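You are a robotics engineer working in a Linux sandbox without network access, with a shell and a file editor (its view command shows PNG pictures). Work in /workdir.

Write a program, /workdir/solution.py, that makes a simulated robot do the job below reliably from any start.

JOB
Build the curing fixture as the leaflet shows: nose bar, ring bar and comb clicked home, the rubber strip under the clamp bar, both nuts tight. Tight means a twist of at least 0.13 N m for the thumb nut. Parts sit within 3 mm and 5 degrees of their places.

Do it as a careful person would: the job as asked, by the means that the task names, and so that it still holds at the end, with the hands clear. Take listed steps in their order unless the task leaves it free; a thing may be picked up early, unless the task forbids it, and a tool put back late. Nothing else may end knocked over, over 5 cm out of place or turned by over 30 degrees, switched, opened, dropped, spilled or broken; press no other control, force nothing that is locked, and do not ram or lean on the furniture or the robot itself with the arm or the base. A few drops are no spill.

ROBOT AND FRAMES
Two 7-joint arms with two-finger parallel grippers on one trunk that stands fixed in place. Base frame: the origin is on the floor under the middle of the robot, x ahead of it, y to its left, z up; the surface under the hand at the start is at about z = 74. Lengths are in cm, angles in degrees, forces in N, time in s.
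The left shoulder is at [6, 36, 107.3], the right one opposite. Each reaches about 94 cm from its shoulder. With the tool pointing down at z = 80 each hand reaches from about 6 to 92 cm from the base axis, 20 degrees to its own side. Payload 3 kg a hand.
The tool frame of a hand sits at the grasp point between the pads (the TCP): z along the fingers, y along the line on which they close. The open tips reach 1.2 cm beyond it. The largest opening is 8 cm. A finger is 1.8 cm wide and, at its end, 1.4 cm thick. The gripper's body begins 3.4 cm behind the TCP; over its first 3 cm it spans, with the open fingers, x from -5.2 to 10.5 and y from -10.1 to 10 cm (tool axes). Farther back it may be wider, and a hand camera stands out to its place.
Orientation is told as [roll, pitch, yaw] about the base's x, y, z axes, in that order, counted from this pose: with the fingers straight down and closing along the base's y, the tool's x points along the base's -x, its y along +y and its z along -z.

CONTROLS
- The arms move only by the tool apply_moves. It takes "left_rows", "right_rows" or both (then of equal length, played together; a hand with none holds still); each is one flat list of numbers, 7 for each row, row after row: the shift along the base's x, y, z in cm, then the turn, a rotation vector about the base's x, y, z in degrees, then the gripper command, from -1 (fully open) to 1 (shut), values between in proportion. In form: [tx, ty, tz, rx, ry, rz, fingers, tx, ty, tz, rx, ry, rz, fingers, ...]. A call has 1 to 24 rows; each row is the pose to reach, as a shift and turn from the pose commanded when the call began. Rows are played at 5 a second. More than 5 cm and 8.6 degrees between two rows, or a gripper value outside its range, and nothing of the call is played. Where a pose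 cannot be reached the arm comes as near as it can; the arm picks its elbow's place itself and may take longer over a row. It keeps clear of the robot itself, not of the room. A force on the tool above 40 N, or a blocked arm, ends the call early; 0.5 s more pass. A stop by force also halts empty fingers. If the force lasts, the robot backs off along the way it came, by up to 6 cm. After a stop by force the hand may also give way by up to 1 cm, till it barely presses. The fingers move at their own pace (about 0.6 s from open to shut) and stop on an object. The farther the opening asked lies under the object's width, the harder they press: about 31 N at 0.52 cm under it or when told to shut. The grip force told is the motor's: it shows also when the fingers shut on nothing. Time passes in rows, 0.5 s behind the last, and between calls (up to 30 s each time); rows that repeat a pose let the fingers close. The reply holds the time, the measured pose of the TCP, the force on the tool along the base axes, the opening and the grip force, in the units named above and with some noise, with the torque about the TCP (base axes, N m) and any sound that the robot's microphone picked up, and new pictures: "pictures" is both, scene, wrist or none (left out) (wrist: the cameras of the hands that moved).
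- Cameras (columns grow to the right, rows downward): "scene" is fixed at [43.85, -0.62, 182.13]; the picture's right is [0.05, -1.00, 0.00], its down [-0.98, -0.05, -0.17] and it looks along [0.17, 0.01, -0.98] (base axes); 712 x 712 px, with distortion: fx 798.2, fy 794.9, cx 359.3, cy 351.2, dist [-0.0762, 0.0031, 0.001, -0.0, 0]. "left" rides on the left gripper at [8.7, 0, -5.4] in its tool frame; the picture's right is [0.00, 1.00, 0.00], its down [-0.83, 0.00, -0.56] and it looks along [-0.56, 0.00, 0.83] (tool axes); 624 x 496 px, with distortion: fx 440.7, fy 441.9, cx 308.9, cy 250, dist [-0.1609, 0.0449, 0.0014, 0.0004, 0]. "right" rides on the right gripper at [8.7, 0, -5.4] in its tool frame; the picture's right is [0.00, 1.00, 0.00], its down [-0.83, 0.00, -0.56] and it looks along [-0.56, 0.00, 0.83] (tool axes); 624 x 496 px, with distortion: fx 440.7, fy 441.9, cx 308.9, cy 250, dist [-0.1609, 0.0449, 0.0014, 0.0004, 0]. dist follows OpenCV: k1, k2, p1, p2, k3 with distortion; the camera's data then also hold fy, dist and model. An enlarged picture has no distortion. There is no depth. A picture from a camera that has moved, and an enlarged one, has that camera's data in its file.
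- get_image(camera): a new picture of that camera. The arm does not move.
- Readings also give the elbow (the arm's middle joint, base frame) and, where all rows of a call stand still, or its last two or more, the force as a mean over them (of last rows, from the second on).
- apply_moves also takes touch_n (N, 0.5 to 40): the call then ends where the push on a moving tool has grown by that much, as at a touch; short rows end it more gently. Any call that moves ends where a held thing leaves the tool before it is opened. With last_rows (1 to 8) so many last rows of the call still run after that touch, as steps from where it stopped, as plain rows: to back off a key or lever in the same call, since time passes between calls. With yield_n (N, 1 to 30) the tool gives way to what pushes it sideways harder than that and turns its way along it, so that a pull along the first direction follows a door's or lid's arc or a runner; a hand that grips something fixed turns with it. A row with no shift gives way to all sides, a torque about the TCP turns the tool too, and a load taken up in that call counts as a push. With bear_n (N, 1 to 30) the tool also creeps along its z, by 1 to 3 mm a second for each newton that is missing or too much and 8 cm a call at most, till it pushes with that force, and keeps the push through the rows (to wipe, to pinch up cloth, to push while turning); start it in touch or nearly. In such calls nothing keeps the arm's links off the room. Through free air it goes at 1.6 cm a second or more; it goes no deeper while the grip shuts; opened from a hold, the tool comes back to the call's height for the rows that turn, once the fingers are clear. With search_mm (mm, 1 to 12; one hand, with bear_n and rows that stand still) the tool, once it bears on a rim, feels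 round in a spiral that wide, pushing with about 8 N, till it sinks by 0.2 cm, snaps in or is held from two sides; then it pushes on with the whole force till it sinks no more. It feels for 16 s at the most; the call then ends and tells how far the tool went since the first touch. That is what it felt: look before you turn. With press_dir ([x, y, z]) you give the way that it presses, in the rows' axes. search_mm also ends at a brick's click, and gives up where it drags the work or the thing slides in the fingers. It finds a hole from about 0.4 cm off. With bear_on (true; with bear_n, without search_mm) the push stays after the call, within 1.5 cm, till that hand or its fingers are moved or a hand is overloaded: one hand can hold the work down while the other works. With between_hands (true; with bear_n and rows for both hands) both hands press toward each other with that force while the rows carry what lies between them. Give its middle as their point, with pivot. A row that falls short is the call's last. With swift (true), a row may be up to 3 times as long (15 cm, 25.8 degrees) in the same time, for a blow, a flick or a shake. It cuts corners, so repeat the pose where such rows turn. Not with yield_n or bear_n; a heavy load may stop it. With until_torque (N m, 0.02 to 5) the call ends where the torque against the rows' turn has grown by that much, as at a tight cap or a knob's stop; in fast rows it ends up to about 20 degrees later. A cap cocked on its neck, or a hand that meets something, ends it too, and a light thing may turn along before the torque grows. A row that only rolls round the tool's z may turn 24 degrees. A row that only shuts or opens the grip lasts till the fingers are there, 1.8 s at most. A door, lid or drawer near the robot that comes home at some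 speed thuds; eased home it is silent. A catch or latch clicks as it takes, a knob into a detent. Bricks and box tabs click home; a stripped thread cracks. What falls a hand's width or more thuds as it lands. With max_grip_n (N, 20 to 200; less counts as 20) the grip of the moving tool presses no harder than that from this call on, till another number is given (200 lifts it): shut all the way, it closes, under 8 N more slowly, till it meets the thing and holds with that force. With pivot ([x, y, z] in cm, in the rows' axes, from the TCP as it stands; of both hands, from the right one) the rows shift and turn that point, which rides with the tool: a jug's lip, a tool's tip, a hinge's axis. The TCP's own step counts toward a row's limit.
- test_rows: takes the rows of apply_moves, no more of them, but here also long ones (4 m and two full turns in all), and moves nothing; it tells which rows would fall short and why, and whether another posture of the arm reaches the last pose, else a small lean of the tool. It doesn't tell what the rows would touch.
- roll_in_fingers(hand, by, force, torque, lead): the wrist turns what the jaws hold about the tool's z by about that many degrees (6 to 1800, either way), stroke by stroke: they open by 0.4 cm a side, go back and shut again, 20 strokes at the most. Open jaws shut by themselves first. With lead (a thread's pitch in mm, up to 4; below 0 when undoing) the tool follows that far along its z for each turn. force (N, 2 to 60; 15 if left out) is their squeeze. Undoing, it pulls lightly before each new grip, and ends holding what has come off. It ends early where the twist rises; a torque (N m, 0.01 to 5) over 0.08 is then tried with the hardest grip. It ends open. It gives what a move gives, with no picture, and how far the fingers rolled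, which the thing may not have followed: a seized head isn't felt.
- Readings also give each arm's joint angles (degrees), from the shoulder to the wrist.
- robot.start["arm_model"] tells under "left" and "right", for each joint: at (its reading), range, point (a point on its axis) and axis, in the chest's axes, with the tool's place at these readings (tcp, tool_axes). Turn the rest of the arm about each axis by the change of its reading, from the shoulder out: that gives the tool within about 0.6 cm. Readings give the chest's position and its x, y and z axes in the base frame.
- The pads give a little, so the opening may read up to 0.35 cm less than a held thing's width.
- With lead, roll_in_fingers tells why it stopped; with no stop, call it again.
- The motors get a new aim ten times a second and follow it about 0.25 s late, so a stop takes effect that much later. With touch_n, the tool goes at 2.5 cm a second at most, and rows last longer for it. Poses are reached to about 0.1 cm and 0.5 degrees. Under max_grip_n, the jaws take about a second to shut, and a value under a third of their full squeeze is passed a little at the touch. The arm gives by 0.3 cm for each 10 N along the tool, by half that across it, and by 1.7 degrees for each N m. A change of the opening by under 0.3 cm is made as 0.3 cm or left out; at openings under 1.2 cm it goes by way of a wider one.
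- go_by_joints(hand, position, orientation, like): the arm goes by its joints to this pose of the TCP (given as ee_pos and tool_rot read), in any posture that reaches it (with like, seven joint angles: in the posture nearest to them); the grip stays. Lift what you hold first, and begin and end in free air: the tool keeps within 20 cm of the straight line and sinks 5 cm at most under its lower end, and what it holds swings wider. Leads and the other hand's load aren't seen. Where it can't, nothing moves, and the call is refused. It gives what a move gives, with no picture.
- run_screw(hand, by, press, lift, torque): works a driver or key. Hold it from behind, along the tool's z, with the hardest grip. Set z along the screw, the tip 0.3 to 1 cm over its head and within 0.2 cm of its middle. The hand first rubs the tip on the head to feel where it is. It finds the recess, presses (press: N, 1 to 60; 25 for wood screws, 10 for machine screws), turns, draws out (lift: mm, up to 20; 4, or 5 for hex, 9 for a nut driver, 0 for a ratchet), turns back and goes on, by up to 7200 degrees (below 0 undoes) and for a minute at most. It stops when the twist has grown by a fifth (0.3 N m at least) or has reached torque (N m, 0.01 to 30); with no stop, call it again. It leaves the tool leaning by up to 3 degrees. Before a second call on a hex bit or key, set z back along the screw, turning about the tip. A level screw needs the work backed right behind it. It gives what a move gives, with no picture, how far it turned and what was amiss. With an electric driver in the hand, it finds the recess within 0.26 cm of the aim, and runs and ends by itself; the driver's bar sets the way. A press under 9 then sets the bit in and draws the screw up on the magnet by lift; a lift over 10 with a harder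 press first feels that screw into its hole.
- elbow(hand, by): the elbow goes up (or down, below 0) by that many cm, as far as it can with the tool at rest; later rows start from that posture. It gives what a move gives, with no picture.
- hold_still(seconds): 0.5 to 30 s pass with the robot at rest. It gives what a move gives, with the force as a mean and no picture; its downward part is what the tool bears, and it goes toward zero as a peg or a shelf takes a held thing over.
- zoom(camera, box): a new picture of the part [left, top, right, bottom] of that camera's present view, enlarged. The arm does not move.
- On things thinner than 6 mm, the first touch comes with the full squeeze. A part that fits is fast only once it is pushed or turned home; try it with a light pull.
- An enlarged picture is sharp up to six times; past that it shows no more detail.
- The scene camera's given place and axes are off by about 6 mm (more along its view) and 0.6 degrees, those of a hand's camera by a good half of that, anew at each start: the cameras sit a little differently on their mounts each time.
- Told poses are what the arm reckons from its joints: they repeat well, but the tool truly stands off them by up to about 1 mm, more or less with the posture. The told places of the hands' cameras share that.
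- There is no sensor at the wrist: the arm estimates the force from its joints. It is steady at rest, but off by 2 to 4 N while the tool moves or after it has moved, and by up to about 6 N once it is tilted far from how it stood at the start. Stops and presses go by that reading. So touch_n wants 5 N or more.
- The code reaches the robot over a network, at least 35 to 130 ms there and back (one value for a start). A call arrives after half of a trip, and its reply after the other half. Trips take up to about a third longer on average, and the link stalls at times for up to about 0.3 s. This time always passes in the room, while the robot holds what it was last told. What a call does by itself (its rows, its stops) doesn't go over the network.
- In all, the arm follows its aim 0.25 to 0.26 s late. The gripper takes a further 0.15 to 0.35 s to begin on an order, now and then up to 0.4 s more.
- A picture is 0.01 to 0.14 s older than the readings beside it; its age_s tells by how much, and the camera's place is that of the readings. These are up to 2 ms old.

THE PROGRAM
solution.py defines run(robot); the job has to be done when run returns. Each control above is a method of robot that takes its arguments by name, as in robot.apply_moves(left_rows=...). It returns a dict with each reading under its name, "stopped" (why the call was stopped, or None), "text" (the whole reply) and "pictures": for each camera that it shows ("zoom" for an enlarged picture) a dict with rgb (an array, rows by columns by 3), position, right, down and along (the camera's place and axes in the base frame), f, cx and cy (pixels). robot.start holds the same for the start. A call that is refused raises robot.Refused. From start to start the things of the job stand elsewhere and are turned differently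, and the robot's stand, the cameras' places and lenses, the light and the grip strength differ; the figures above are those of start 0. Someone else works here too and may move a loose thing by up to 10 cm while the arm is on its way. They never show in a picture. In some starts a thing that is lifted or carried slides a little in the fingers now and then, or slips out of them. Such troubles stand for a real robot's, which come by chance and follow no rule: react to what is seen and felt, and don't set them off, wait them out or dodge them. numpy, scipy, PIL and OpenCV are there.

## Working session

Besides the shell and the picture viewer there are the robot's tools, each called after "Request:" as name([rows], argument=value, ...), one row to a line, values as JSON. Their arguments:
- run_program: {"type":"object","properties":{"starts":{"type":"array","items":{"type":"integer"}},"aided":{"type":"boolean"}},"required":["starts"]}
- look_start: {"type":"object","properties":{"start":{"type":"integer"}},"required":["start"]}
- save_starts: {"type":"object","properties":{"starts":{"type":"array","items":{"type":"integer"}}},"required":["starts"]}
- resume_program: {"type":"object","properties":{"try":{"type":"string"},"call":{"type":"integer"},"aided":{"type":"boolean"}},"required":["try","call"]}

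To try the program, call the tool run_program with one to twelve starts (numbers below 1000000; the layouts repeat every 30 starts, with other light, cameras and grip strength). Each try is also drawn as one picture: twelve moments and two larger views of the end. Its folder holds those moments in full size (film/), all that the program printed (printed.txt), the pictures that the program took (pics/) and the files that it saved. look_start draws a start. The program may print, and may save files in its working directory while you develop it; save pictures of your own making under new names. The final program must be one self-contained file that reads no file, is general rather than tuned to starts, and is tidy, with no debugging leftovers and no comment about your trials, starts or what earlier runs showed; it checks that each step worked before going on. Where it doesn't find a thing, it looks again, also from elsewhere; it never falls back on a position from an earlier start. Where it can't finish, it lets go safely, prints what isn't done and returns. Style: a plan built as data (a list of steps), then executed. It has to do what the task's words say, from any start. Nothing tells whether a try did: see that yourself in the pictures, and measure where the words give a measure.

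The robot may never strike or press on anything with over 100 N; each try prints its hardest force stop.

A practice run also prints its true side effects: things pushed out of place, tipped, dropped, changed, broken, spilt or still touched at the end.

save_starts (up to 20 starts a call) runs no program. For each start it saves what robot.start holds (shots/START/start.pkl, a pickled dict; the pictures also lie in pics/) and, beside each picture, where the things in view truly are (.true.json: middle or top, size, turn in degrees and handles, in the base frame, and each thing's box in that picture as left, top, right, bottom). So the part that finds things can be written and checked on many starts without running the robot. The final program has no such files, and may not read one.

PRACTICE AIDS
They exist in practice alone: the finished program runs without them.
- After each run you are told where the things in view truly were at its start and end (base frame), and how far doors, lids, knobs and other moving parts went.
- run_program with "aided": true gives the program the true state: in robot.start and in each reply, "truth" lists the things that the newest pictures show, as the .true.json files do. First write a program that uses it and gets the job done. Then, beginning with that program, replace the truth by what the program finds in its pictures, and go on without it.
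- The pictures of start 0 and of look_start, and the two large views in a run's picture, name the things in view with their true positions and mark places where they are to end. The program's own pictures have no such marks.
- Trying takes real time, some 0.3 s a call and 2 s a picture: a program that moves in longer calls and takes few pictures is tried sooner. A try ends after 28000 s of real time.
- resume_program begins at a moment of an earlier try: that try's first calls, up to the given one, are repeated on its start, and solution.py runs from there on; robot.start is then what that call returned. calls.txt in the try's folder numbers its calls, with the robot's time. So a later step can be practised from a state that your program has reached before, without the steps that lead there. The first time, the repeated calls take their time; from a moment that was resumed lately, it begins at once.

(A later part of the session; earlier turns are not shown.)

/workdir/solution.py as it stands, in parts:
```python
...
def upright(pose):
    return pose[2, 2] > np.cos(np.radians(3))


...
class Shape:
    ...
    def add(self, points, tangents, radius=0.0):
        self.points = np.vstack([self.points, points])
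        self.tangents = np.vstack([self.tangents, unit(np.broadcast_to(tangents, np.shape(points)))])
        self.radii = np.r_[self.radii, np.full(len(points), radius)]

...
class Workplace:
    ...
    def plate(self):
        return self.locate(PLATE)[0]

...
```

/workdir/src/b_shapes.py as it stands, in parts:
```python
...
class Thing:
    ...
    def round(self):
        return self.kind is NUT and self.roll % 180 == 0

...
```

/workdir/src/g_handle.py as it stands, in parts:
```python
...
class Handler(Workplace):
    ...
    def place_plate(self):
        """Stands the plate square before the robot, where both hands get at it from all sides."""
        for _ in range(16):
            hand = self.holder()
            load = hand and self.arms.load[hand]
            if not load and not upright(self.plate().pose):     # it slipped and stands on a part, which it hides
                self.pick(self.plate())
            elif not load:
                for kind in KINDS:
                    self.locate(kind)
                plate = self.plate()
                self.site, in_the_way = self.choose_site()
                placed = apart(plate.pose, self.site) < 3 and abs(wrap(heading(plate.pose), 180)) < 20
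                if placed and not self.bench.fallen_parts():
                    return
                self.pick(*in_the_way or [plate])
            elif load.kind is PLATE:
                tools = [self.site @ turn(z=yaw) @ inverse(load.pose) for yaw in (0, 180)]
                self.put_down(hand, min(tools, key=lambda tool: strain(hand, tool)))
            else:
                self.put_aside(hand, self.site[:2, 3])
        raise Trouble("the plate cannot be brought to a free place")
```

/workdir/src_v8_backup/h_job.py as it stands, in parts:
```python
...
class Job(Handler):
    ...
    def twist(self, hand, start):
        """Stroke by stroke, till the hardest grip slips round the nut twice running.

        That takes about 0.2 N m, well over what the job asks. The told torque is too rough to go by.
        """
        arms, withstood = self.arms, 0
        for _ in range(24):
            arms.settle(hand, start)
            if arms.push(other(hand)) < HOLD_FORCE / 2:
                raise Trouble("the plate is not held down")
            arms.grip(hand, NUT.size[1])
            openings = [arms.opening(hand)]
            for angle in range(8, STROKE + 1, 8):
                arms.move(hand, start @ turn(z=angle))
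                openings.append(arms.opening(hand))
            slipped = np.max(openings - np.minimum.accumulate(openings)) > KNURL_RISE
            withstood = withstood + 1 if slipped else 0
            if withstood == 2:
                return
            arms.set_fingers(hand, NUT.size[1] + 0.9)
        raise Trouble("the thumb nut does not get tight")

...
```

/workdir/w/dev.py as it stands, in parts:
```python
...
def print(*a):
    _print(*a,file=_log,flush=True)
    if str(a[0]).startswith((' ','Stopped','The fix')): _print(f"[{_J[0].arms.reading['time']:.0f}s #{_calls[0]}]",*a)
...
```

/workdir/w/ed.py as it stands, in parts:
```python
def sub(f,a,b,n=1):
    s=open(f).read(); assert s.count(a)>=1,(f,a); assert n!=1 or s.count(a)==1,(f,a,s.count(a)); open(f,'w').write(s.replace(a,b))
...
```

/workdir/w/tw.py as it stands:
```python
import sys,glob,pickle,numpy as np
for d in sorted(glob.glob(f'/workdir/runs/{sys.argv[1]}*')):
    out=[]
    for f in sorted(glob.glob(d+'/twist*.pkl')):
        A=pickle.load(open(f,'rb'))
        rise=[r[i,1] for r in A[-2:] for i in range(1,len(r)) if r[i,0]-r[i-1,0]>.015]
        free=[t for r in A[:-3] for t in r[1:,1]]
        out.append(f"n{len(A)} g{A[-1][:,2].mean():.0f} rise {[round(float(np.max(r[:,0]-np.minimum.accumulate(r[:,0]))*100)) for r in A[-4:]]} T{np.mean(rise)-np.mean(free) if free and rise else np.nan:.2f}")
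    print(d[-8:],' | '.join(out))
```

Request:
run_program(starts=[371,372,373,374,375,376,377,378,379,380,381,382])

```text
start 371: the program ran to its end; ended at 961 s after 534 calls; force stops 0; side effects: none; picture: runs/070_start371/film.png
truly, at the start (base frame, cm): fixture plate middle [49.2, -18.4, 76.6], turned -99.0 degrees; rubber strip middle [61.7, 4.6, 74.4], turned -4.0 degrees; clamp bar middle [63.4, -9.2, 74.4], turned 62.0 degrees; slotted nose bar middle [68.6, -36.3, 74.4], turned -124.0 degrees; brass ring bar middle [54.6, 10.9, 74.4], turned 137.0 degrees; cord comb middle [50.4, -44.0, 74.5], turned 53.0 degrees; thumb nut middle [62.8, -19.8, 74.7], turned -175.0 degrees; thumb nut middle [73.8, -20.7, 74.7], turned 62.0 degrees; blue connector middle [64.0, 28.0, 77.2], turned -90.0 degrees; beige connector middle [64.0, 31.2, 77.2], turned -90.0 degrees; blue connector middle [64.0, 34.4, 77.2], turned -90.0 degrees; teal connector middle [64.0, 37.6, 77.2], turned -90.0 degrees; connector rack middle [64.0, 36.0, 74.8], turned -90.0 degrees; beige connector middle [64.0, 40.8, 77.2], turned -90.0 degrees; holder knob middle [73.5, 40.0, 75.4], turned -90.0 degrees; teal connector middle [64.0, 44.0, 77.2], turned -90.0 degrees
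truly, at the end (base frame, cm): fixture plate middle [46.1, -2.4, 76.6], turned 179.0 degrees; rubber strip middle [46.3, 2.3, 77.1], turned -1.0 degrees; clamp bar middle [46.2, 2.3, 77.9], turned -1.0 degrees; slotted nose bar middle [46.0, -7.2, 77.2], turned 179.0 degrees; brass ring bar middle [46.1, -4.0, 77.2], turned -1.0 degrees; cord comb middle [46.1, -1.0, 77.7], turned -1.0 degrees; thumb nut middle [42.0, 2.4, 79.0], turned 98.0 degrees; thumb nut middle [50.4, 2.2, 79.0], turned -60.0 degrees; teal connector middle [64.0, 37.6, 77.2], turned -90.0 degrees; blue connector middle [64.0, 34.4, 77.2], turned -90.0 degrees; beige connector middle [64.0, 31.2, 77.2], turned -90.0 degrees; blue connector middle [64.0, 28.0, 77.2], turned -90.0 degrees; connector rack middle [64.0, 36.0, 74.8], turned -90.0 degrees; leaflet middle [90.1, -21.2, 87.3], turned -85.0 degrees
[961s #534] The fixture is built.

start 372: the program ran to its end; ended at 1052 s after 607 calls; force stops 0; side effects: none; picture: runs/070_start372/film.png
truly, at the start (base frame, cm): fixture plate middle [56.6, -9.9, 76.6], turned -107.0 degrees; rubber strip middle [56.5, 6.4, 74.4], turned 159.0 degrees; clamp bar middle [71.0, 9.6, 74.4], turned 80.0 degrees; slotted nose bar middle [71.8, -22.7, 74.4], turned -16.0 degrees; brass ring bar middle [58.7, -1.0, 74.4], turned -179.0 degrees; cord comb middle [70.6, -10.9, 74.5], turned -96.0 degrees; thumb nut middle [65.7, -33.8, 74.7], turned -25.0 degrees; thumb nut middle [77.0, -30.0, 74.7], turned -95.0 degrees; blue connector middle [69.0, 28.0, 77.2], turned -90.0 degrees; beige connector middle [69.0, 31.2, 77.2], turned -90.0 degrees; blue connector middle [69.0, 34.4, 77.2], turned -90.0 degrees; teal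 connector middle [69.0, 37.6, 77.2], turned -90.0 degrees; connector rack middle [69.0, 36.0, 74.8], turned -90.0 degrees; beige connector middle [69.0, 40.8, 77.2], turned -90.0 degrees; holder knob middle [78.5, 40.0, 75.4], turned -90.0 degrees; teal connector middle [69.0, 44.0, 77.2], turned -90.0 degrees
truly, at the end (base frame, cm): fixture plate middle [46.2, -6.9, 76.6], turned -180.0 degrees; rubber strip middle [46.2, -2.2, 77.1], turned -179.0 degrees; clamp bar middle [46.2, -2.2, 77.9], turned -179.0 degrees; slotted nose bar middle [46.3, -11.7, 77.2], turned 0.0 degrees; brass ring bar middle [46.2, -8.5, 77.2], turned -180.0 degrees; cord comb middle [46.2, -5.5, 77.7], turned -179.0 degrees; thumb nut middle [50.4, -2.2, 79.0], turned -141.0 degrees; thumb nut middle [42.0, -2.2, 79.0], turned -141.0 degrees; teal connector middle [69.0, 37.6, 77.2], turned -90.0 degrees; blue connector middle [69.0, 34.4, 77.2], turned -90.0 degrees; beige connector middle [69.0, 40.8, 77.2], turned -90.0 degrees; beige connector middle [69.0, 31.2, 77.2], turned -90.0 degrees; teal connector middle [69.0, 44.0, 77.2], turned -90.0 degrees; blue connector middle [69.0, 28.0, 77.2], turned -90.0 degrees; connector rack middle [69.0, 36.0, 74.8], turned -90.0 degrees; holder knob middle [78.5, 40.0, 75.4], turned -90.0 degrees
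[50s #37]   the plate slipped out of the right hand
[74s #52]   the plate slipped out of the right hand
[166s #101]   the nose bar slipped out of the right hand
[1052s #607] The fixture is built.

start 373: the program ran to its end; ended at 1147 s after 604 calls; force stops 0; side effects: none; picture: runs/070_start373/film.png
truly, at the start (base frame, cm): fixture plate middle [67.3, -7.2, 76.6], turned 125.0 degrees; rubber strip middle [58.1, 10.2, 74.4], turned 138.0 degrees; clamp bar middle [40.5, -0.2, 74.4], turned 12.0 degrees; slotted nose bar middle [55.9, -39.5, 74.4], turned 96.0 degrees; brass ring bar middle [52.2, -7.1, 74.4], turned 127.0 degrees; cord comb middle [50.0, -34.0, 74.5], turned 100.0 degrees; thumb nut middle [59.0, -20.8, 74.7], turned -51.0 degrees; thumb nut middle [64.6, -18.5, 74.7], turned -11.0 degrees; blue connector middle [64.0, 28.0, 77.2], turned -90.0 degrees; beige connector middle [64.0, 31.2, 77.2], turned -90.0 degrees; blue connector middle [64.0, 34.4, 77.2], turned -90.0 degrees; teal connector middle [64.0, 37.6, 77.2], turned -90.0 degrees; connector rack middle [64.0, 36.0, 74.8], turned -90.0 degrees; beige connector middle [64.0, 40.8, 77.2], turned -90.0 degrees; teal connector middle [64.0, 44.0, 77.2], turned -90.0 degrees; holder knob middle [73.5, 40.0, 75.4], turned -90.0 degrees
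truly, at the end (base frame, cm): fixture plate middle [54.1, -3.1, 76.6], turned -8.0 degrees; rubber strip middle [53.5, -7.8, 77.1], turned 172.0 degrees; clamp bar middle [53.5, -7.8, 77.9], turned 172.0 degrees; slotted nose bar middle [54.8, 1.7, 77.2], turned -8.0 degrees; brass ring bar middle [54.3, -1.5, 77.2], turned 172.0 degrees; cord comb middle [53.9, -4.5, 77.7], turned -8.0 degrees; thumb nut middle [49.3, -7.1, 79.0], turned -62.0 degrees; thumb nut middle [57.6, -8.3, 79.0], turned -179.0 degrees; teal connector middle [64.0, 37.6, 77.2], turned -90.0 degrees; blue connector middle [64.0, 34.4, 77.2], turned -90.0 degrees; beige connector middle [64.0, 40.8, 77.2], turned -90.0 degrees; beige connector middle [64.0, 31.2, 77.2], turned -90.0 degrees; teal connector middle [64.0, 44.0, 77.2], turned -90.0 degrees; blue connector middle [64.0, 28.0, 77.2], turned -90.0 degrees; connector rack middle [64.0, 36.0, 74.8], turned -90.0 degrees; holder knob middle [73.5, 40.0, 75.4], turned -90.0 degrees
[1147s #604] The fixture is built.

start 374: the program ran to its end; ended at 1106 s after 613 calls; force stops 0; side effects: none; picture: runs/070_start374/film.png
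truly, at the start (base frame, cm): fixture plate middle [69.8, -4.0, 76.6], turned -70.0 degrees; rubber strip middle [61.8, 22.8, 74.4], turned 7.0 degrees; clamp bar middle [76.1, 16.1, 74.4], turned -82.0 degrees; slotted nose bar middle [48.0, -24.5, 74.4], turned -104.0 degrees; brass ring bar middle [58.1, 13.3, 74.4], turned -124.0 degrees; cord comb middle [51.3, -2.4, 74.5], turned 16.0 degrees; thumb nut middle [59.0, -30.7, 74.7], turned -59.0 degrees; thumb nut middle [70.7, -18.4, 74.7], turned -166.0 degrees; blue connector middle [69.0, 38.0, 77.2], turned -90.0 degrees; beige connector middle [69.0, 41.2, 77.2], turned -90.0 degrees; blue connector middle [69.0, 44.4, 77.2], turned -90.0 degrees; teal connector middle [69.0, 47.6, 77.2], turned -90.0 degrees; connector rack middle [69.0, 46.0, 74.8], turned -90.0 degrees; beige connector middle [69.0, 50.8, 77.2], turned -90.0 degrees
truly, at the end (base frame, cm): fixture plate middle [45.5, 9.1, 76.6], turned -9.0 degrees; rubber strip middle [44.8, 4.4, 77.1], turned -9.0 degrees; clamp bar middle [44.8, 4.5, 77.9], turned -9.0 degrees; slotted nose bar middle [46.3, 13.8, 77.2], turned -9.0 degrees; brass ring bar middle [45.8, 10.7, 77.2], turned -9.0 degrees; cord comb middle [45.3, 7.7, 77.7], turned 171.0 degrees; thumb nut middle [48.9, 3.8, 79.0], turned 66.0 degrees; thumb nut middle [40.6, 5.1, 79.0], turned 126.0 degrees; blue connector middle [69.0, 38.0, 77.2], turned -90.0 degrees; beige connector middle [69.0, 41.2, 77.2], turned -90.0 degrees; blue connector middle [69.0, 44.4, 77.2], turned -90.0 degrees; connector rack middle [69.0, 46.0, 74.8], turned -90.0 degrees
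[121s #68]   the right hand shut to 0.0 cm on a part of 2.0 cm
[350s #231]  push clamp bar ('clamp bar', array([-5.94, -0.81]), '', 'left', '(76.26,15.95,74.40 h97.8)', '(70.32,15.14,74.40 h97.8)')
[1106s #613] The fixture is built.

start 375: the program ran to its end; ended at 1090 s after 615 calls; force stops 0; side effects: none; picture: runs/070_start375/film.png
truly, at the start (base frame, cm): fixture plate middle [70.7, -20.7, 76.6], turned -2.0 degrees; rubber strip middle [56.1, 0.6, 74.4], turned 10.0 degrees; clamp bar middle [77.0, 12.8, 74.4], turned 131.0 degrees; slotted nose bar middle [77.8, -33.8, 74.4], turned 74.0 degrees; brass ring bar middle [76.0, -2.6, 74.4], turned -127.0 degrees; cord comb middle [67.0, -32.3, 74.5], turned -40.0 degrees; thumb nut middle [73.4, -11.4, 74.7], turned -162.0 degrees; thumb nut middle [51.5, -30.1, 74.7], turned -165.0 degrees; blue connector middle [69.0, 28.0, 77.2], turned -90.0 degrees; beige connector middle [69.0, 31.2, 77.2], turned -90.0 degrees; blue connector middle [69.0, 34.4, 77.2], turned -90.0 degrees; teal connector middle [69.0, 37.6, 77.2], turned -90.0 degrees; connector rack middle [69.0, 36.0, 74.8], turned -90.0 degrees; beige connector middle [69.0, 40.8, 77.2], turned -90.0 degrees; teal connector middle [69.0, 44.0, 77.2], turned -90.0 degrees
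truly, at the end (base frame, cm): fixture plate middle [48.3, 0.7, 76.6], turned -13.0 degrees; rubber strip middle [47.3, -3.9, 77.1], turned -13.0 degrees; clamp bar middle [47.3, -3.9, 77.9], turned 167.0 degrees; slotted nose bar middle [49.4, 5.4, 77.2], turned -13.0 degrees; brass ring bar middle [48.7, 2.2, 77.2], turned 167.0 degrees; cord comb middle [48.0, -0.7, 77.7], turned -13.0 degrees; thumb nut middle [43.2, -2.9, 79.0], turned 104.0 degrees; thumb nut middle [51.3, -4.8, 79.0], turned -58.0 degrees; connector rack middle [69.0, 36.0, 74.8], turned -90.0 degrees
[1090s #615] The fixture is built.

start 376: the program ran to its end; ended at 1218 s after 683 calls; force stops 0; side effects: none; picture: runs/070_start376/film.png
truly, at the start (base frame, cm): fixture plate middle [62.3, -7.5, 76.6], turned 153.0 degrees; rubber strip middle [54.4, 20.9, 74.4], turned 58.0 degrees; clamp bar middle [65.5, 19.9, 74.4], turned -111.0 degrees; slotted nose bar middle [40.3, -18.4, 74.4], turned 30.0 degrees; brass ring bar middle [64.0, 7.2, 74.4], turned -9.0 degrees; cord comb middle [52.1, -25.8, 74.5], turned -30.0 degrees; thumb nut middle [68.0, -31.4, 74.7], turned 163.0 degrees; thumb nut middle [56.6, -19.8, 74.7], turned -83.0 degrees; blue connector middle [59.0, 38.0, 77.2], turned -90.0 degrees; beige connector middle [59.0, 41.2, 77.2], turned -90.0 degrees; blue connector middle [59.0, 44.4, 77.2], turned -90.0 degrees; teal connector middle [59.0, 47.6, 77.2], turned -90.0 degrees; connector rack middle [59.0, 46.0, 74.8], turned -90.0 degrees; beige connector middle [59.0, 50.8, 77.2], turned -90.0 degrees; holder knob middle [68.5, 50.0, 75.4], turned -90.0 degrees; teal connector middle [59.0, 54.0, 77.2], turned -90.0 degrees
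truly, at the end (base frame, cm): fixture plate middle [47.7, 0.7, 76.6], turned -12.0 degrees; rubber strip middle [46.8, -3.9, 77.1], turned 168.0 degrees; clamp bar middle [46.7, -3.9, 77.9], turned -12.0 degrees; slotted nose bar middle [48.7, 5.4, 77.2], turned 168.0 degrees; brass ring bar middle [48.1, 2.3, 77.2], turned -12.0 degrees; cord comb middle [47.5, -0.7, 77.7], turned -12.0 degrees; thumb nut middle [50.9, -4.7, 79.0], turned 9.0 degrees; thumb nut middle [42.7, -3.0, 79.0], turned -103.0 degrees; blue connector middle [59.0, 38.0, 77.2], turned -90.0 degrees; beige connector middle [59.0, 41.2, 77.2], turned -90.0 degrees; connector rack middle [59.0, 46.0, 74.8], turned -90.0 degrees
[58s #40]   the plate slipped out of the right hand
[177s #112]   the ring bar slipped out of the left hand
[303s #189]   the ring bar slipped out of the left hand
[329s #205]   the ring bar slipped out of the left hand
[475s #311]   the rubber strip slipped out of the left hand
[1218s #683] The fixture is built.

start 377: the program ran to its end; ended at 997 s after 554 calls; force stops 0; side effects: none; picture: runs/070_start377/film.png
truly, at the start (base frame, cm): fixture plate middle [61.1, 2.6, 76.6], turned -176.0 degrees; rubber strip middle [57.5, 19.2, 74.4], turned 28.0 degrees; clamp bar middle [63.0, 25.9, 74.4], turned 10.0 degrees; slotted nose bar middle [42.6, 22.1, 74.4], turned -147.0 degrees; brass ring bar middle [41.2, 8.0, 74.4], turned -75.0 degrees; cord comb middle [53.4, -11.2, 74.5], turned -13.0 degrees; thumb nut middle [61.9, -8.7, 74.7], turned -65.0 degrees; thumb nut middle [51.8, 1.3, 74.7], turned 78.0 degrees; blue connector middle [59.0, 48.0, 77.2], turned -90.0 degrees; beige connector middle [59.0, 51.2, 77.2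], turned -90.0 degrees; blue connector middle [59.0, 54.4, 77.2], turned -90.0 degrees; teal connector middle [59.0, 57.6, 77.2], turned -90.0 degrees; connector rack middle [59.0, 56.0, 74.8], turned -90.0 degrees; beige connector middle [59.0, 60.8, 77.2], turned -90.0 degrees
truly, at the end (base frame, cm): fixture plate middle [51.5, 2.9, 76.6], turned 180.0 degrees; rubber strip middle [51.5, 7.5, 77.1], turned 180.0 degrees; clamp bar middle [51.5, 7.5, 77.9], turned 0.0 degrees; slotted nose bar middle [51.4, -1.9, 77.2], turned 180.0 degrees; brass ring bar middle [51.4, 1.3, 77.2], turned 180.0 degrees; cord comb middle [51.5, 4.3, 77.7], turned 0.0 degrees; thumb nut middle [55.7, 7.5, 79.0], turned -169.0 degrees; thumb nut middle [47.3, 7.6, 79.0], turned -9.0 degrees; blue connector middle [59.0, 48.0, 77.2], turned -90.0 degrees; beige connector middle [59.0, 51.2, 77.2], turned -90.0 degrees; blue connector middle [59.0, 54.4, 77.2], turned -90.0 degrees; teal connector middle [59.0, 57.6, 77.2], turned -90.0 degrees; connector rack middle [59.0, 56.0, 74.8], turned -90.0 degrees; beige connector middle [59.0, 60.8, 77.2], turned -90.0 degrees; holder knob middle [68.5, 60.0, 75.4], turned -90.0 degrees; teal connector middle [59.0, 64.0, 77.2], turned -90.0 degrees
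[997s #554] The fixture is built.

start 378: the program ran to its end; ended at 963 s after 509 calls; force stops 0; side effects: none; picture: runs/070_start378/film.png
truly, at the start (base frame, cm): fixture plate middle [59.5, 4.7, 76.6], turned 62.0 degrees; rubber strip middle [60.1, 28.4, 74.4], turned 126.0 degrees; clamp bar middle [75.4, 26.4, 74.4], turned 157.0 degrees; slotted nose bar middle [46.2, 1.2, 74.4], turned 77.0 degrees; brass ring bar middle [63.1, 18.6, 74.4], turned -161.0 degrees; cord comb middle [55.3, -12.6, 74.5], turned 19.0 degrees; thumb nut middle [43.8, 18.5, 74.7], turned -77.0 degrees; thumb nut middle [62.7, -17.5, 74.7], turned -161.0 degrees; blue connector middle [59.0, 43.0, 77.2], turned -90.0 degrees; beige connector middle [59.0, 46.2, 77.2], turned -90.0 degrees; blue connector middle [59.0, 49.4, 77.2], turned -90.0 degrees; teal connector middle [59.0, 52.6, 77.2], turned -90.0 degrees; connector rack middle [59.0, 51.0, 74.8], turned -90.0 degrees; beige connector middle [59.0, 55.8, 77.2], turned -90.0 degrees; teal connector middle [59.0, 59.0, 77.2], turned -90.0 degrees; holder knob middle [68.5, 55.0, 75.4], turned -90.0 degrees
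truly, at the end (base frame, cm): fixture plate middle [56.9, 0.0, 76.6], turned 179.0 degrees; rubber strip middle [57.0, 4.7, 77.1], turned 179.0 degrees; clamp bar middle [57.0, 4.6, 77.9], turned 179.0 degrees; slotted nose bar middle [56.8, -4.8, 77.2], turned -1.0 degrees; brass ring bar middle [56.8, -1.6, 77.2], turned 179.0 degrees; cord comb middle [56.9, 1.4, 77.7], turned -1.0 degrees; thumb nut middle [61.2, 4.6, 79.0], turned 91.0 degrees; thumb nut middle [52.8, 4.8, 79.0], turned 136.0 degrees; blue connector middle [59.0, 43.0, 77.2], turned -90.0 degrees; beige connector middle [59.0, 46.2, 77.2], turned -90.0 degrees; blue connector middle [59.0, 49.4, 77.2], turned -90.0 degrees; teal connector middle [59.0, 52.6, 77.2], turned -90.0 degrees; connector rack middle [59.0, 51.0, 74.8], turned -90.0 degrees
[963s #509] The fixture is built.

start 379: the program ran to its end; ended at 1054 s after 592 calls; force stops 0; side effects: none; picture: runs/070_start379/film.png
truly, at the start (base frame, cm): fixture plate middle [78.0, -4.4, 76.6], turned -75.0 degrees; rubber strip middle [56.8, 0.1, 74.4], turned 114.0 degrees; clamp bar middle [79.5, 14.4, 74.4], turned -139.0 degrees; slotted nose bar middle [80.0, -23.7, 74.4], turned -147.0 degrees; brass ring bar middle [65.3, 8.9, 74.4], turned 77.0 degrees; cord comb middle [57.8, -14.2, 74.5], turned -66.0 degrees; thumb nut middle [63.5, -21.7, 74.7], turned -80.0 degrees; thumb nut middle [65.5, -7.1, 74.7], turned -33.0 degrees; blue connector middle [74.0, 38.0, 77.2], turned -90.0 degrees; beige connector middle [74.0, 41.2, 77.2], turned -90.0 degrees; blue connector middle [74.0, 44.4, 77.2], turned -90.0 degrees; teal connector middle [74.0, 47.6, 77.2], turned -90.0 degrees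; connector rack middle [74.0, 46.0, 74.8], turned -90.0 degrees; beige connector middle [74.0, 50.8, 77.2], turned -90.0 degrees
truly, at the end (base frame, cm): fixture plate middle [49.9, 3.0, 76.6], turned 176.0 degrees; rubber strip middle [50.2, 7.7, 77.1], turned 176.0 degrees; clamp bar middle [50.1, 7.7, 77.9], turned -4.0 degrees; slotted nose bar middle [49.5, -1.8, 77.2], turned 176.0 degrees; brass ring bar middle [49.7, 1.4, 77.2], turned 176.0 degrees; cord comb middle [50.0, 4.4, 77.7], turned 176.0 degrees; thumb nut middle [46.0, 8.0, 79.0], turned -154.0 degrees; thumb nut middle [54.4, 7.4, 79.0], turned -179.0 degrees; blue connector middle [74.0, 38.0, 77.2], turned -90.0 degrees; connector rack middle [74.0, 46.0, 74.8], turned -90.0 degrees
[1054s #592] The fixture is built.

start 380: the program ran to its end; ended at 1129 s after 617 calls; force stops 0; side effects: none; picture: runs/070_start380/film.png
truly, at the start (base frame, cm): fixture plate middle [63.1, -3.1, 76.6], turned -70.0 degrees; rubber strip middle [68.2, -19.6, 74.4], turned 45.0 degrees; clamp bar middle [72.5, 14.3, 74.4], turned 54.0 degrees; slotted nose bar middle [78.9, -18.6, 74.4], turned -134.0 degrees; brass ring bar middle [50.8, 0.1, 74.4], turned -102.0 degrees; cord comb middle [80.7, -5.8, 74.5], turned 59.0 degrees; thumb nut middle [74.5, 0.6, 74.7], turned -154.0 degrees; thumb nut middle [80.4, 4.3, 74.7], turned -85.0 degrees; blue connector middle [74.0, 38.0, 77.2], turned -90.0 degrees; beige connector middle [74.0, 41.2, 77.2], turned -90.0 degrees; blue connector middle [74.0, 44.4, 77.2], turned -90.0 degrees; teal connector middle [74.0, 47.6, 77.2], turned -90.0 degrees
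truly, at the end (base frame, cm): fixture plate middle [49.9, -0.3, 76.6], turned -179.0 degrees; rubber strip middle [49.8, 4.5, 77.1], turned 1.0 degrees; clamp bar middle [49.8, 4.5, 77.9], turned -179.0 degrees; slotted nose bar middle [50.0, -5.1, 77.2], turned -179.0 degrees; brass ring bar middle [49.9, -1.9, 77.2], turned -179.0 degrees; cord comb middle [49.9, 1.1, 77.7], turned 1.0 degrees; thumb nut middle [54.0, 4.5, 79.0], turned 173.0 degrees; thumb nut middle [45.6, 4.3, 79.0], turned 118.0 degrees; blue connector middle [74.0, 38.0, 77.2], turned -90.0 degrees; beige connector middle [74.0, 41.2, 77.2], turned -90.0 degrees; blue connector middle [74.0, 44.4, 77.2], turned -90.0 degrees; teal connector middle [74.0, 47.6, 77.2], turned -90.0 degrees; beige connector middle [74.0, 50.8, 77.2], turned -90.0 degrees; connector rack middle [74.0, 46.0, 74.8], turned -90.0 degrees; teal connector middle [74.0, 54.0, 77.2], turned -90.0 degrees; holder knob middle [83.5, 50.0, 75.4], turned -90.0 degrees
[134s #77]   the right hand shut to 0.0 cm on a part of 2.0 cm
[233s #160]  push comb ('comb', array([-2.58,  1.53]), '', 'right', '(80.67,-5.34,74.55 h59.4)', '(78.09,-3.81,74.55 h59.4)')
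[1129s #617] The fixture is built.

start 381: the program ran to its end; ended at 1092 s after 568 calls; force stops 0; side effects: none; picture: runs/070_start381/film.png
truly, at the start (base frame, cm): fixture plate middle [63.1, -3.9, 76.6], turned 108.0 degrees; rubber strip middle [63.7, 11.8, 74.4], turned 2.0 degrees; clamp bar middle [76.5, 12.4, 74.4], turned -80.0 degrees; slotted nose bar middle [64.6, -28.0, 74.4], turned -149.0 degrees; brass ring bar middle [68.4, 20.3, 74.4], turned -135.0 degrees; cord comb middle [77.5, -15.8, 74.5], turned 133.0 degrees; thumb nut middle [74.7, -5.9, 74.7], turned 7.0 degrees; thumb nut middle [67.2, -15.2, 74.7], turned -77.0 degrees; blue connector middle [74.0, 38.0, 77.2], turned -90.0 degrees; beige connector middle [74.0, 41.2, 77.2], turned -90.0 degrees; blue connector middle [74.0, 44.4, 77.2], turned -90.0 degrees; teal connector middle [74.0, 47.6, 77.2], turned -90.0 degrees; connector rack middle [74.0, 46.0, 74.8], turned -90.0 degrees; beige connector middle [74.0, 50.8, 77.2], turned -90.0 degrees; teal connector middle [74.0, 54.0, 77.2], turned -90.0 degrees; holder knob middle [83.5, 50.0, 75.4], turned -90.0 degrees
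truly, at the end (base frame, cm): fixture plate middle [49.9, -1.4, 76.6], turned -9.0 degrees; rubber strip middle [49.2, -6.1, 77.1], turned -9.0 degrees; clamp bar middle [49.2, -6.0, 77.9], turned -9.0 degrees; slotted nose bar middle [50.7, 3.3, 77.2], turned 171.0 degrees; brass ring bar middle [50.1, 0.2, 77.2], turned -9.0 degrees; cord comb middle [49.6, -2.8, 77.7], turned -9.0 degrees; thumb nut middle [53.3, -6.7, 79.0], turned -146.0 degrees; thumb nut middle [45.0, -5.4, 79.0], turned -160.0 degrees
[322s #206]   the left hand shut to 0.0 cm on a part of 1.6 cm
[1092s #568] The fixture is built.

start 382: the program ran to its end; ended at 1138 s after 625 calls; force stops 0; side effects: none; picture: runs/070_start382/film.png
truly, at the start (base frame, cm): fixture plate middle [47.4, -18.8, 76.6], turned -102.0 degrees; rubber strip middle [59.2, -16.2, 74.4], turned -107.0 degrees; clamp bar middle [35.9, -1.4, 74.4], turned 56.0 degrees; slotted nose bar middle [57.9, 9.0, 74.4], turned -98.0 degrees; brass ring bar middle [54.7, 20.9, 74.4], turned 54.0 degrees; cord comb middle [50.0, 2.0, 74.5], turned -69.0 degrees; thumb nut middle [44.7, -6.2, 74.7], turned 49.0 degrees; thumb nut middle [60.2, -2.2, 74.7], turned 151.0 degrees; blue connector middle [59.0, 33.0, 77.2], turned -90.0 degrees; beige connector middle [59.0, 36.2, 77.2], turned -90.0 degrees; blue connector middle [59.0, 39.4, 77.2], turned -90.0 degrees; teal connector middle [59.0, 42.6, 77.2], turned -90.0 degrees; connector rack middle [59.0, 41.0, 74.8], turned -90.0 degrees; beige connector middle [59.0, 45.8, 77.2], turned -90.0 degrees
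truly, at the end (base frame, cm): fixture plate middle [47.8, 3.9, 76.6], turned 178.0 degrees; rubber strip middle [48.0, 8.5, 77.1], turned -2.0 degrees; clamp bar middle [48.0, 8.5, 77.9], turned 178.0 degrees; slotted nose bar middle [47.6, -0.9, 77.2], turned -2.0 degrees; brass ring bar middle [47.8, 2.3, 77.2], turned -2.0 degrees; cord comb middle [47.9, 5.3, 77.7], turned -2.0 degrees; thumb nut middle [52.2, 8.4, 79.0], turned -30.0 degrees; thumb nut middle [43.8, 8.7, 79.0], turned 44.0 degrees; beige connector middle [59.0, 36.2, 77.2], turned -90.0 degrees; blue connector middle [59.0, 39.4, 77.2], turned -90.0 degrees; blue connector middle [59.0, 33.0, 77.2], turned -90.0 degrees; teal connector middle [59.0, 42.6, 77.2], turned -90.0 degrees; beige connector middle [59.0, 45.8, 77.2], turned -90.0 degrees; connector rack middle [59.0, 41.0, 74.8], turned -90.0 degrees; teal connector middle [59.0, 49.0, 77.2], turned -90.0 degrees; holder knob middle [68.5, 45.0, 75.4], turned -90.0 degrees
[52s #34]   the comb slipped out of the left hand
[349s #225]   the rubber strip slipped out of the right hand
[377s #240]   the right hand shut to 0.0 cm on a part of 1.6 cm
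[407s #258]   the rubber strip slipped out of the right hand
[1138s #625] The fixture is built.
```

```bash
cd /workdir; python3 w/tw.py 070 | tail -20; awk '/lay the ring bar/,/click the ring/' runs/070_start376/log.txt | cut -c1-200 | head -70
```

```text
start371 n5 g29 rise [0, 4, 10, 10] T0.21 | n7 g29 rise [0, 4, 10, 12] T0.16 | n2 g29 rise [10, 10] Tnan
start372 n7 g33 rise [0, 0, 8, 10] T0.30 | n7 g33 rise [0, 0, 5, 10] T0.26 | n2 g33 rise [10, 10] Tnan
start373 n7 g45 rise [0, 2, 10, 10] T0.35 | n6 g45 rise [0, 0, 8, 10] T0.42 | n2 g45 rise [10, 10] Tnan
start374 n7 g37 rise [0, 0, 9, 9] T0.21 | n9 g37 rise [0, 0, 10, 9] T0.30 | n2 g37 rise [10, 9] Tnan
start375 n6 g39 rise [0, 0, 12, 12] T0.33 | n9 g39 rise [0, 0, 12, 12] T0.27 | n2 g39 rise [12, 12] Tnan
start376 n6 g38 rise [0, 3, 11, 11] T0.22 | n6 g38 rise [0, 0, 11, 9] T0.18 | n2 g38 rise [11, 11] Tnan
start377 n8 g34 rise [0, 0, 11, 11] T0.24 | n4 g34 rise [0, 0, 6, 11] T0.18 | n2 g34 rise [11, 11] Tnan
start378 n5 g32 rise [0, 0, 11, 11] T0.19 | n5 g32 rise [0, 0, 9, 9] T0.21 | n2 g32 rise [9, 9] Tnan
start379 n9 g39 rise [0, 0, 12, 12] T0.28 | n5 g39 rise [0, 3, 12, 12] T0.21 | n2 g39 rise [9, 12] Tnan
start380 n6 g36 rise [0, 0, 7, 7] T0.15 | n7 g36 rise [0, 4, 14, 10] T0.21 | n2 g36 rise [10, 10] Tnan
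start381 n6 g32 rise [0, 0, 9, 9] T0.20 | n6 g32 rise [0, 3, 9, 9] T0.11 | n2 g32 rise [9, 9] Tnan
start382 n7 g37 rise [0, 0, 5, 8] T0.16 | n6 g37 rise [0, 0, 11, 11] T0.28 | n2 g37 rise [8, 11] Tnan
lay the ring bar on its pins
  [166s #103] approach ring bar  left [  0.     0.     1.25   0.    -0.   180.  ] open 2.62 62 57.3
  [169s #105] sight ring bar 0 1.00 (64.05,7.41,74.45 h171.2) moved [0.36 0.02 0.03] o009
  [175s #111] take left ring bar w 1.1 pose [  0.09   0.07  -1.25   0.    -0.   179.79] seen-pose [ 0.01 -0.    0.01  0.01 -0.24  0.  ] True [0.93, 0.49, 0.93, 0.94] roll 0 stripes 1.0
  [177s #112] apply_moves left {} pos [64.07, 7.39, 78.19] F [1.3, -1.2, -1.1] w 0.0   stopped in row 2 (left hand): the held thing left the tool; the commanded pose is now the 
  the ring bar slipped out of the left hand
  [177s #112] note ring bar 0 0.00 (64.17,7.44,74.45 h171.0) False
  [182s #115] look_over 48 0
  [186s #118] note plate 0 0.90 (48.19,0.17,76.70 h-0.2) True
  [186s #119] note ring bar 90 0.92 (63.97,6.21,74.61 h171.2) True
  [186s #119] approach ring bar  left [  0.     0.     0.84   0.    -0.   180.  ] open 2.3 63 57.5
  [192s #121] sight ring bar 90 0.93 (64.08,6.21,74.61 h171.1) moved [-0.11 -0.02 -0.13] o010
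  [198s #126] take left ring bar w 0.83 pose [ -0.16   0.05  -0.87  -0.     0.   179.73] seen-pose [ 0.02 -0.01  0.12  0.05  0.98  0.07] True [0.94, 0.94, 0.94, 0.93] roll 90 stripes 0.0
  [202s #129] load ring bar True [0.95, 0.95] corr [ 0.08 -0.03  0.01  0.14 -0.06  0.14] o011
  [222s #143] take left ring bar w 1.1 pose [ -0.     0.08  -1.28  -0.     0.   179.92] seen-pose [-0.08  0.   -0.05 -0.01  0.62 -0.  ] True [0.96, 0.96, 0.99, 0.95] roll 180 stripes 0.0
  [236s #149] load ring bar True [0.95, 0.95] corr [ 0.01 -0.02 -0.03  0.03 -0.08  0.13] o012
  [255s #163] take left ring bar w 0.83 pose [  0.11   0.09  -0.91  -0.     0.   179.84] seen-pose [ 0.05 -0.    0.04  0.02 -0.43 -0.  ] True [1.0, 1.0, 1.0, 1.0] roll 90 stripes 0.0
  [268s #169] load ring bar True [0.98, 0.98] corr [ 0.    0.03 -0.01  0.07  0.02  0.05] o013
  [288s #183] take left ring bar w 1.1 pose [  -0.02    0.07   -1.28    0.     -0.   -179.97] seen-pose [-0.06  0.   -0.07 -0.01 -0.01 -0.04] True [0.98, 0.98, 0.67, 0.98] roll 0 stripes 1.0
  [301s #188] UNWOUND right [0.0, -2.7, -1.1, 126.5, -0.3, 56.3, -1.3]
  [303s #189] apply_moves left {} pos [47.42, 15.66, 89.92] F [1.2, -1.3, 0.2] w 0.0  thud stopped in row 5 (left hand): the held thing left the tool; the commanded pose is now the 
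  the ring bar slipped out of the left hand
  [303s #189] note ring bar 0 0.00 (47.48,15.70,74.45 h111.3) False
  [306s #190] look_over 48 0
  [311s #193] note plate 0 0.90 (48.18,0.14,76.70 h-0.2) True
  [311s #194] note ring bar 0 0.96 (47.11,17.87,74.45 h108.4) True
  [311s #194] approach ring bar  left [  0.     0.     1.25   0.    -0.   180.  ] open 2.62 -3 37.7
  [318s #196] sight ring bar 0 1.00 (47.13,17.85,74.45 h108.5) moved [-0.02 -0.01  0.1 ] o014
  [326s #203] take left ring bar w 1.1 pose [  0.1    0.09  -1.27  -0.     0.   179.69] seen-pose [ 0.   -0.    0.01  0.02  0.14  0.01] True [0.92, 0.5, 0.92, 0.92] roll 0 stripes 1.0
  [329s #205] apply_moves left {} pos [47.12, 17.83, 81.08] F [0.4, -0.6, -0.1] w 0.0   stopped in row 1 (left hand): the held thing left the tool; the commanded pose is now the 
  the ring bar slipped out of the left hand
  [329s #205] note ring bar 0 0.00 (47.23,17.77,74.45 h108.6) False
  [333s #207] look_over 48 0
  [337s #210] note plate 0 0.91 (48.18,0.17,76.70 h-0.2) True
  [337s #211] note ring bar 0 0.95 (47.02,17.74,74.45 h109.3) True
  [337s #211] approach ring bar  left [  0.     0.     1.25   0.    -0.   180.  ] open 2.62 -2 37.7
  [343s #213] sight ring bar 0 1.00 (47.05,17.70,74.45 h109.4) moved [-0.04 -0.01  0.05] o015
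  [350s #218] take left ring bar w 1.1 pose [  0.06   0.09  -1.24  -0.     0.   179.83] seen-pose [ 0.05 -0.    0.06 -0.05 -0.12  0.08] True [0.86, 0.5, 0.85, 0.86] roll 0 stripes 1.0
  [355s #223] load ring bar True [0.92, 0.92] corr [-0.04  0.05  0.02 -0.09 -0.03 -0.13] o016
  [355s #223] sight plate 0 0.99 (48.21,0.12,76.70 h-0.2) moved [ 0.03 -0.05 -0.01] o017
  [356s #225] load ring bar True [0.92, 0.92] corr [-0.02 -0.02 -0.02  0.    0.    0.01] o018
  [356s #225] sight plate 0 0.99 (48.23,0.13,76.70 h-0.2) moved [0.05 0.03 0.12] o019
  [359s #228] lower left (48.08,1.66,78.61 h-180.0) mouth 0.53
  [361s #229] apply_moves left {'bear_n': 10} pos [48.14, 1.66, 78.49] F [-0.8, 2.3, 9.4] w 1.1   
  [361s #229] lowered to [-0.06  0.    0.12  0.12  0.43  0.2 ]
  [363s #231] note ring bar 0 0.00 (48.20,1.70,77.43 h179.5) False
  [366s #234] sight plate 0 0.88 (48.06,0.29,76.70 h-0.5) moved [-0.13  0.16 -0.23] o020
  [366s #234] seat ring bar foot 0.19 [0.94]
  [366s #234] step ended 
click the ring bar home
```

```bash
cd /workdir; cat > w/tw2.py <<'E'
import sys,glob,pickle,numpy as np
rows=[];N=[]
for d in sorted(glob.glob('/workdir/runs/06[6-9]*')+glob.glob('/workdir/runs/07*')):
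    for f in sorted(glob.glob(d+'/twist*.pkl')):
        A=pickle.load(open(f,'rb'))
        free=[t for r in A[:-3] for t in r[1:,1]]
        if not free: continue
        base=np.mean(free); T=[]
        for r in A[-2:]:
            lo=r[:,0].min()
            for i in range(1,len(r)):
                rows.append((r[:,2].mean(),r[i,0]-lo,r[i,0]-r[i-1,0],r[i,1]-base))
                if r[i,0]-r[i-1,0]>.015: T.append(r[i,1]-base)
        N.append((A[-1][:,2].mean(),np.mean(T),len(T),len(free),np.std(free)))
R=np.array(rows);N=np.array(N)
print('nuts',len(N),'noise of one reading',N[:,4].mean().round(3),'expected noise of T',np.mean(N[:,4]*np.sqrt(1/N[:,2]+1/N[:,3])).round(3))
k=np.polyfit(N[:,0],N[:,1],1); print('T~g',k,'resid',np.std(N[:,1]-np.polyval(k,N[:,0])).round(3))
for a,b in ((25,33),(33,37),(37,41),(41,50)):
    m=(R[:,0]>=a)&(R[:,0]<b); out=[]
    for lo,hi in ((.015,.045),(.045,.075),(.075,.105),(.105,.2)):
        s=m&(R[:,2]>.015)&(R[:,1]>=lo)&(R[:,1]<hi); out.append(f'{R[s,3].mean():.3f}±{R[s,3].std()/np.sqrt(s.sum()):.3f}')
    print(a,b,out)
E
python3 w/tw2.py; grep -l crack runs/*/log.txt | wc -l
```

```text
nuts 96 noise of one reading 0.072 expected noise of T 0.036
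T~g [ 0.00842863 -0.0669333 ] resid 0.05
25 33 ['0.274±0.019', '0.212±0.016', '0.176±0.014', '0.150±0.020']
33 37 ['0.287±0.015', '0.240±0.013', '0.196±0.012', '0.164±0.019']
37 41 ['0.325±0.014', '0.239±0.016', '0.222±0.014', '0.207±0.013']
41 50 ['0.398±0.016', '0.318±0.017', '0.275±0.018', '0.226±0.035']
0
```

```bash
cd /workdir; cat > /tmp/e.py <<'E'
import sys; sys.path.insert(0,'w')
from ed import *
sub('src/h_job.py','''        That takes about 0.2 N m, well over what the job asks. The told torque is too rough to go by.
''','''        That grip holds well over the 0.13 N m that the job asks; the told torque is too rough to go by.
''')
sub('src/g_handle.py','''            if not load and not upright(self.plate().pose):     # it slipped and stands on a part, which it hides
''','''            if not load and not upright(self.plate().pose):     # it stands on a part, which it hides
''')
E
python3 /tmp/e.py; w/build.sh; cp solution.py w/solution_v9.py
python3 - <<'E'
import ast,re,collections
s=open('/workdir/solution.py').read(); t=ast.parse(s)
print('long',[i for i,l in enumerate(s.split('\n'),1) if len(l)>120], 'trailing',[i for i,l in enumerate(s.split('\n'),1) if l!=l.rstrip()])
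words=collections.Counter(re.findall(r'[A-Za-z_]\w*',s))
names=set()
for n in ast.walk(t):
    if isinstance(n,(ast.FunctionDef,ast.ClassDef)): names.add(n.name)
    if isinstance(n,ast.Name) and isinstance(n.ctx,ast.Store): names.add(n.id)
    if isinstance(n,ast.Attribute) and isinstance(n.ctx,ast.Store): names.add(n.attr)
    if isinstance(n,ast.alias): names.add(n.asname or n.name)
print('once',[n for n in names if words[n]==1])
for f in ast.walk(t):
    if isinstance(f,ast.FunctionDef):
        st={n.id for n in ast.walk(f) if isinstance(n,ast.Name) and isinstance(n.ctx,ast.Store)}|{a.arg for a in f.args.args}
        ld={n.id for n in ast.walk(f) if isinstance(n,ast.Name) and isinstance(n.ctx,ast.Load)}
        if st-ld-{'_','self'}: print('unused in',f.name,st-ld-{'_','self'})
E
grep -n -i -E "open\(|pickle|truth|imwrite|debug|start ?[0-9]|trial|earlier run|todo" solution.py; grep -n "print(" solution.py; grep -n -B3 -A2 "^# -----" solution.py | grep -c ""
```

```text
2167 solution.py
long [] trailing []
once []
625:def footprint(pose, half):
639:        mask = footprint(pose, half + [margin, margin, 0])
925:            self.bare |= footprint(thing.pose, thing.size / 2 + (2.5 if thing.kind is PLATE else 1.2))
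1734:            overlaps = [np.sum(blocked & footprint(shoved(pushed, along, step), pushed.size / 2)) for step in path]
1846:        gaps = [distance_to(cv2.dilate(np.uint8(footprint(part.pose, part.size / 2)), body) > 0) for part in parts]
2123:                print(f"  {trouble}")
2161:        print(name)
2165:            print(f"Stopped: {trouble}. Not done: " + "; ".join(step[0] for step in PLAN[number:]))
2167:    print("The fixture is built.")
55
```

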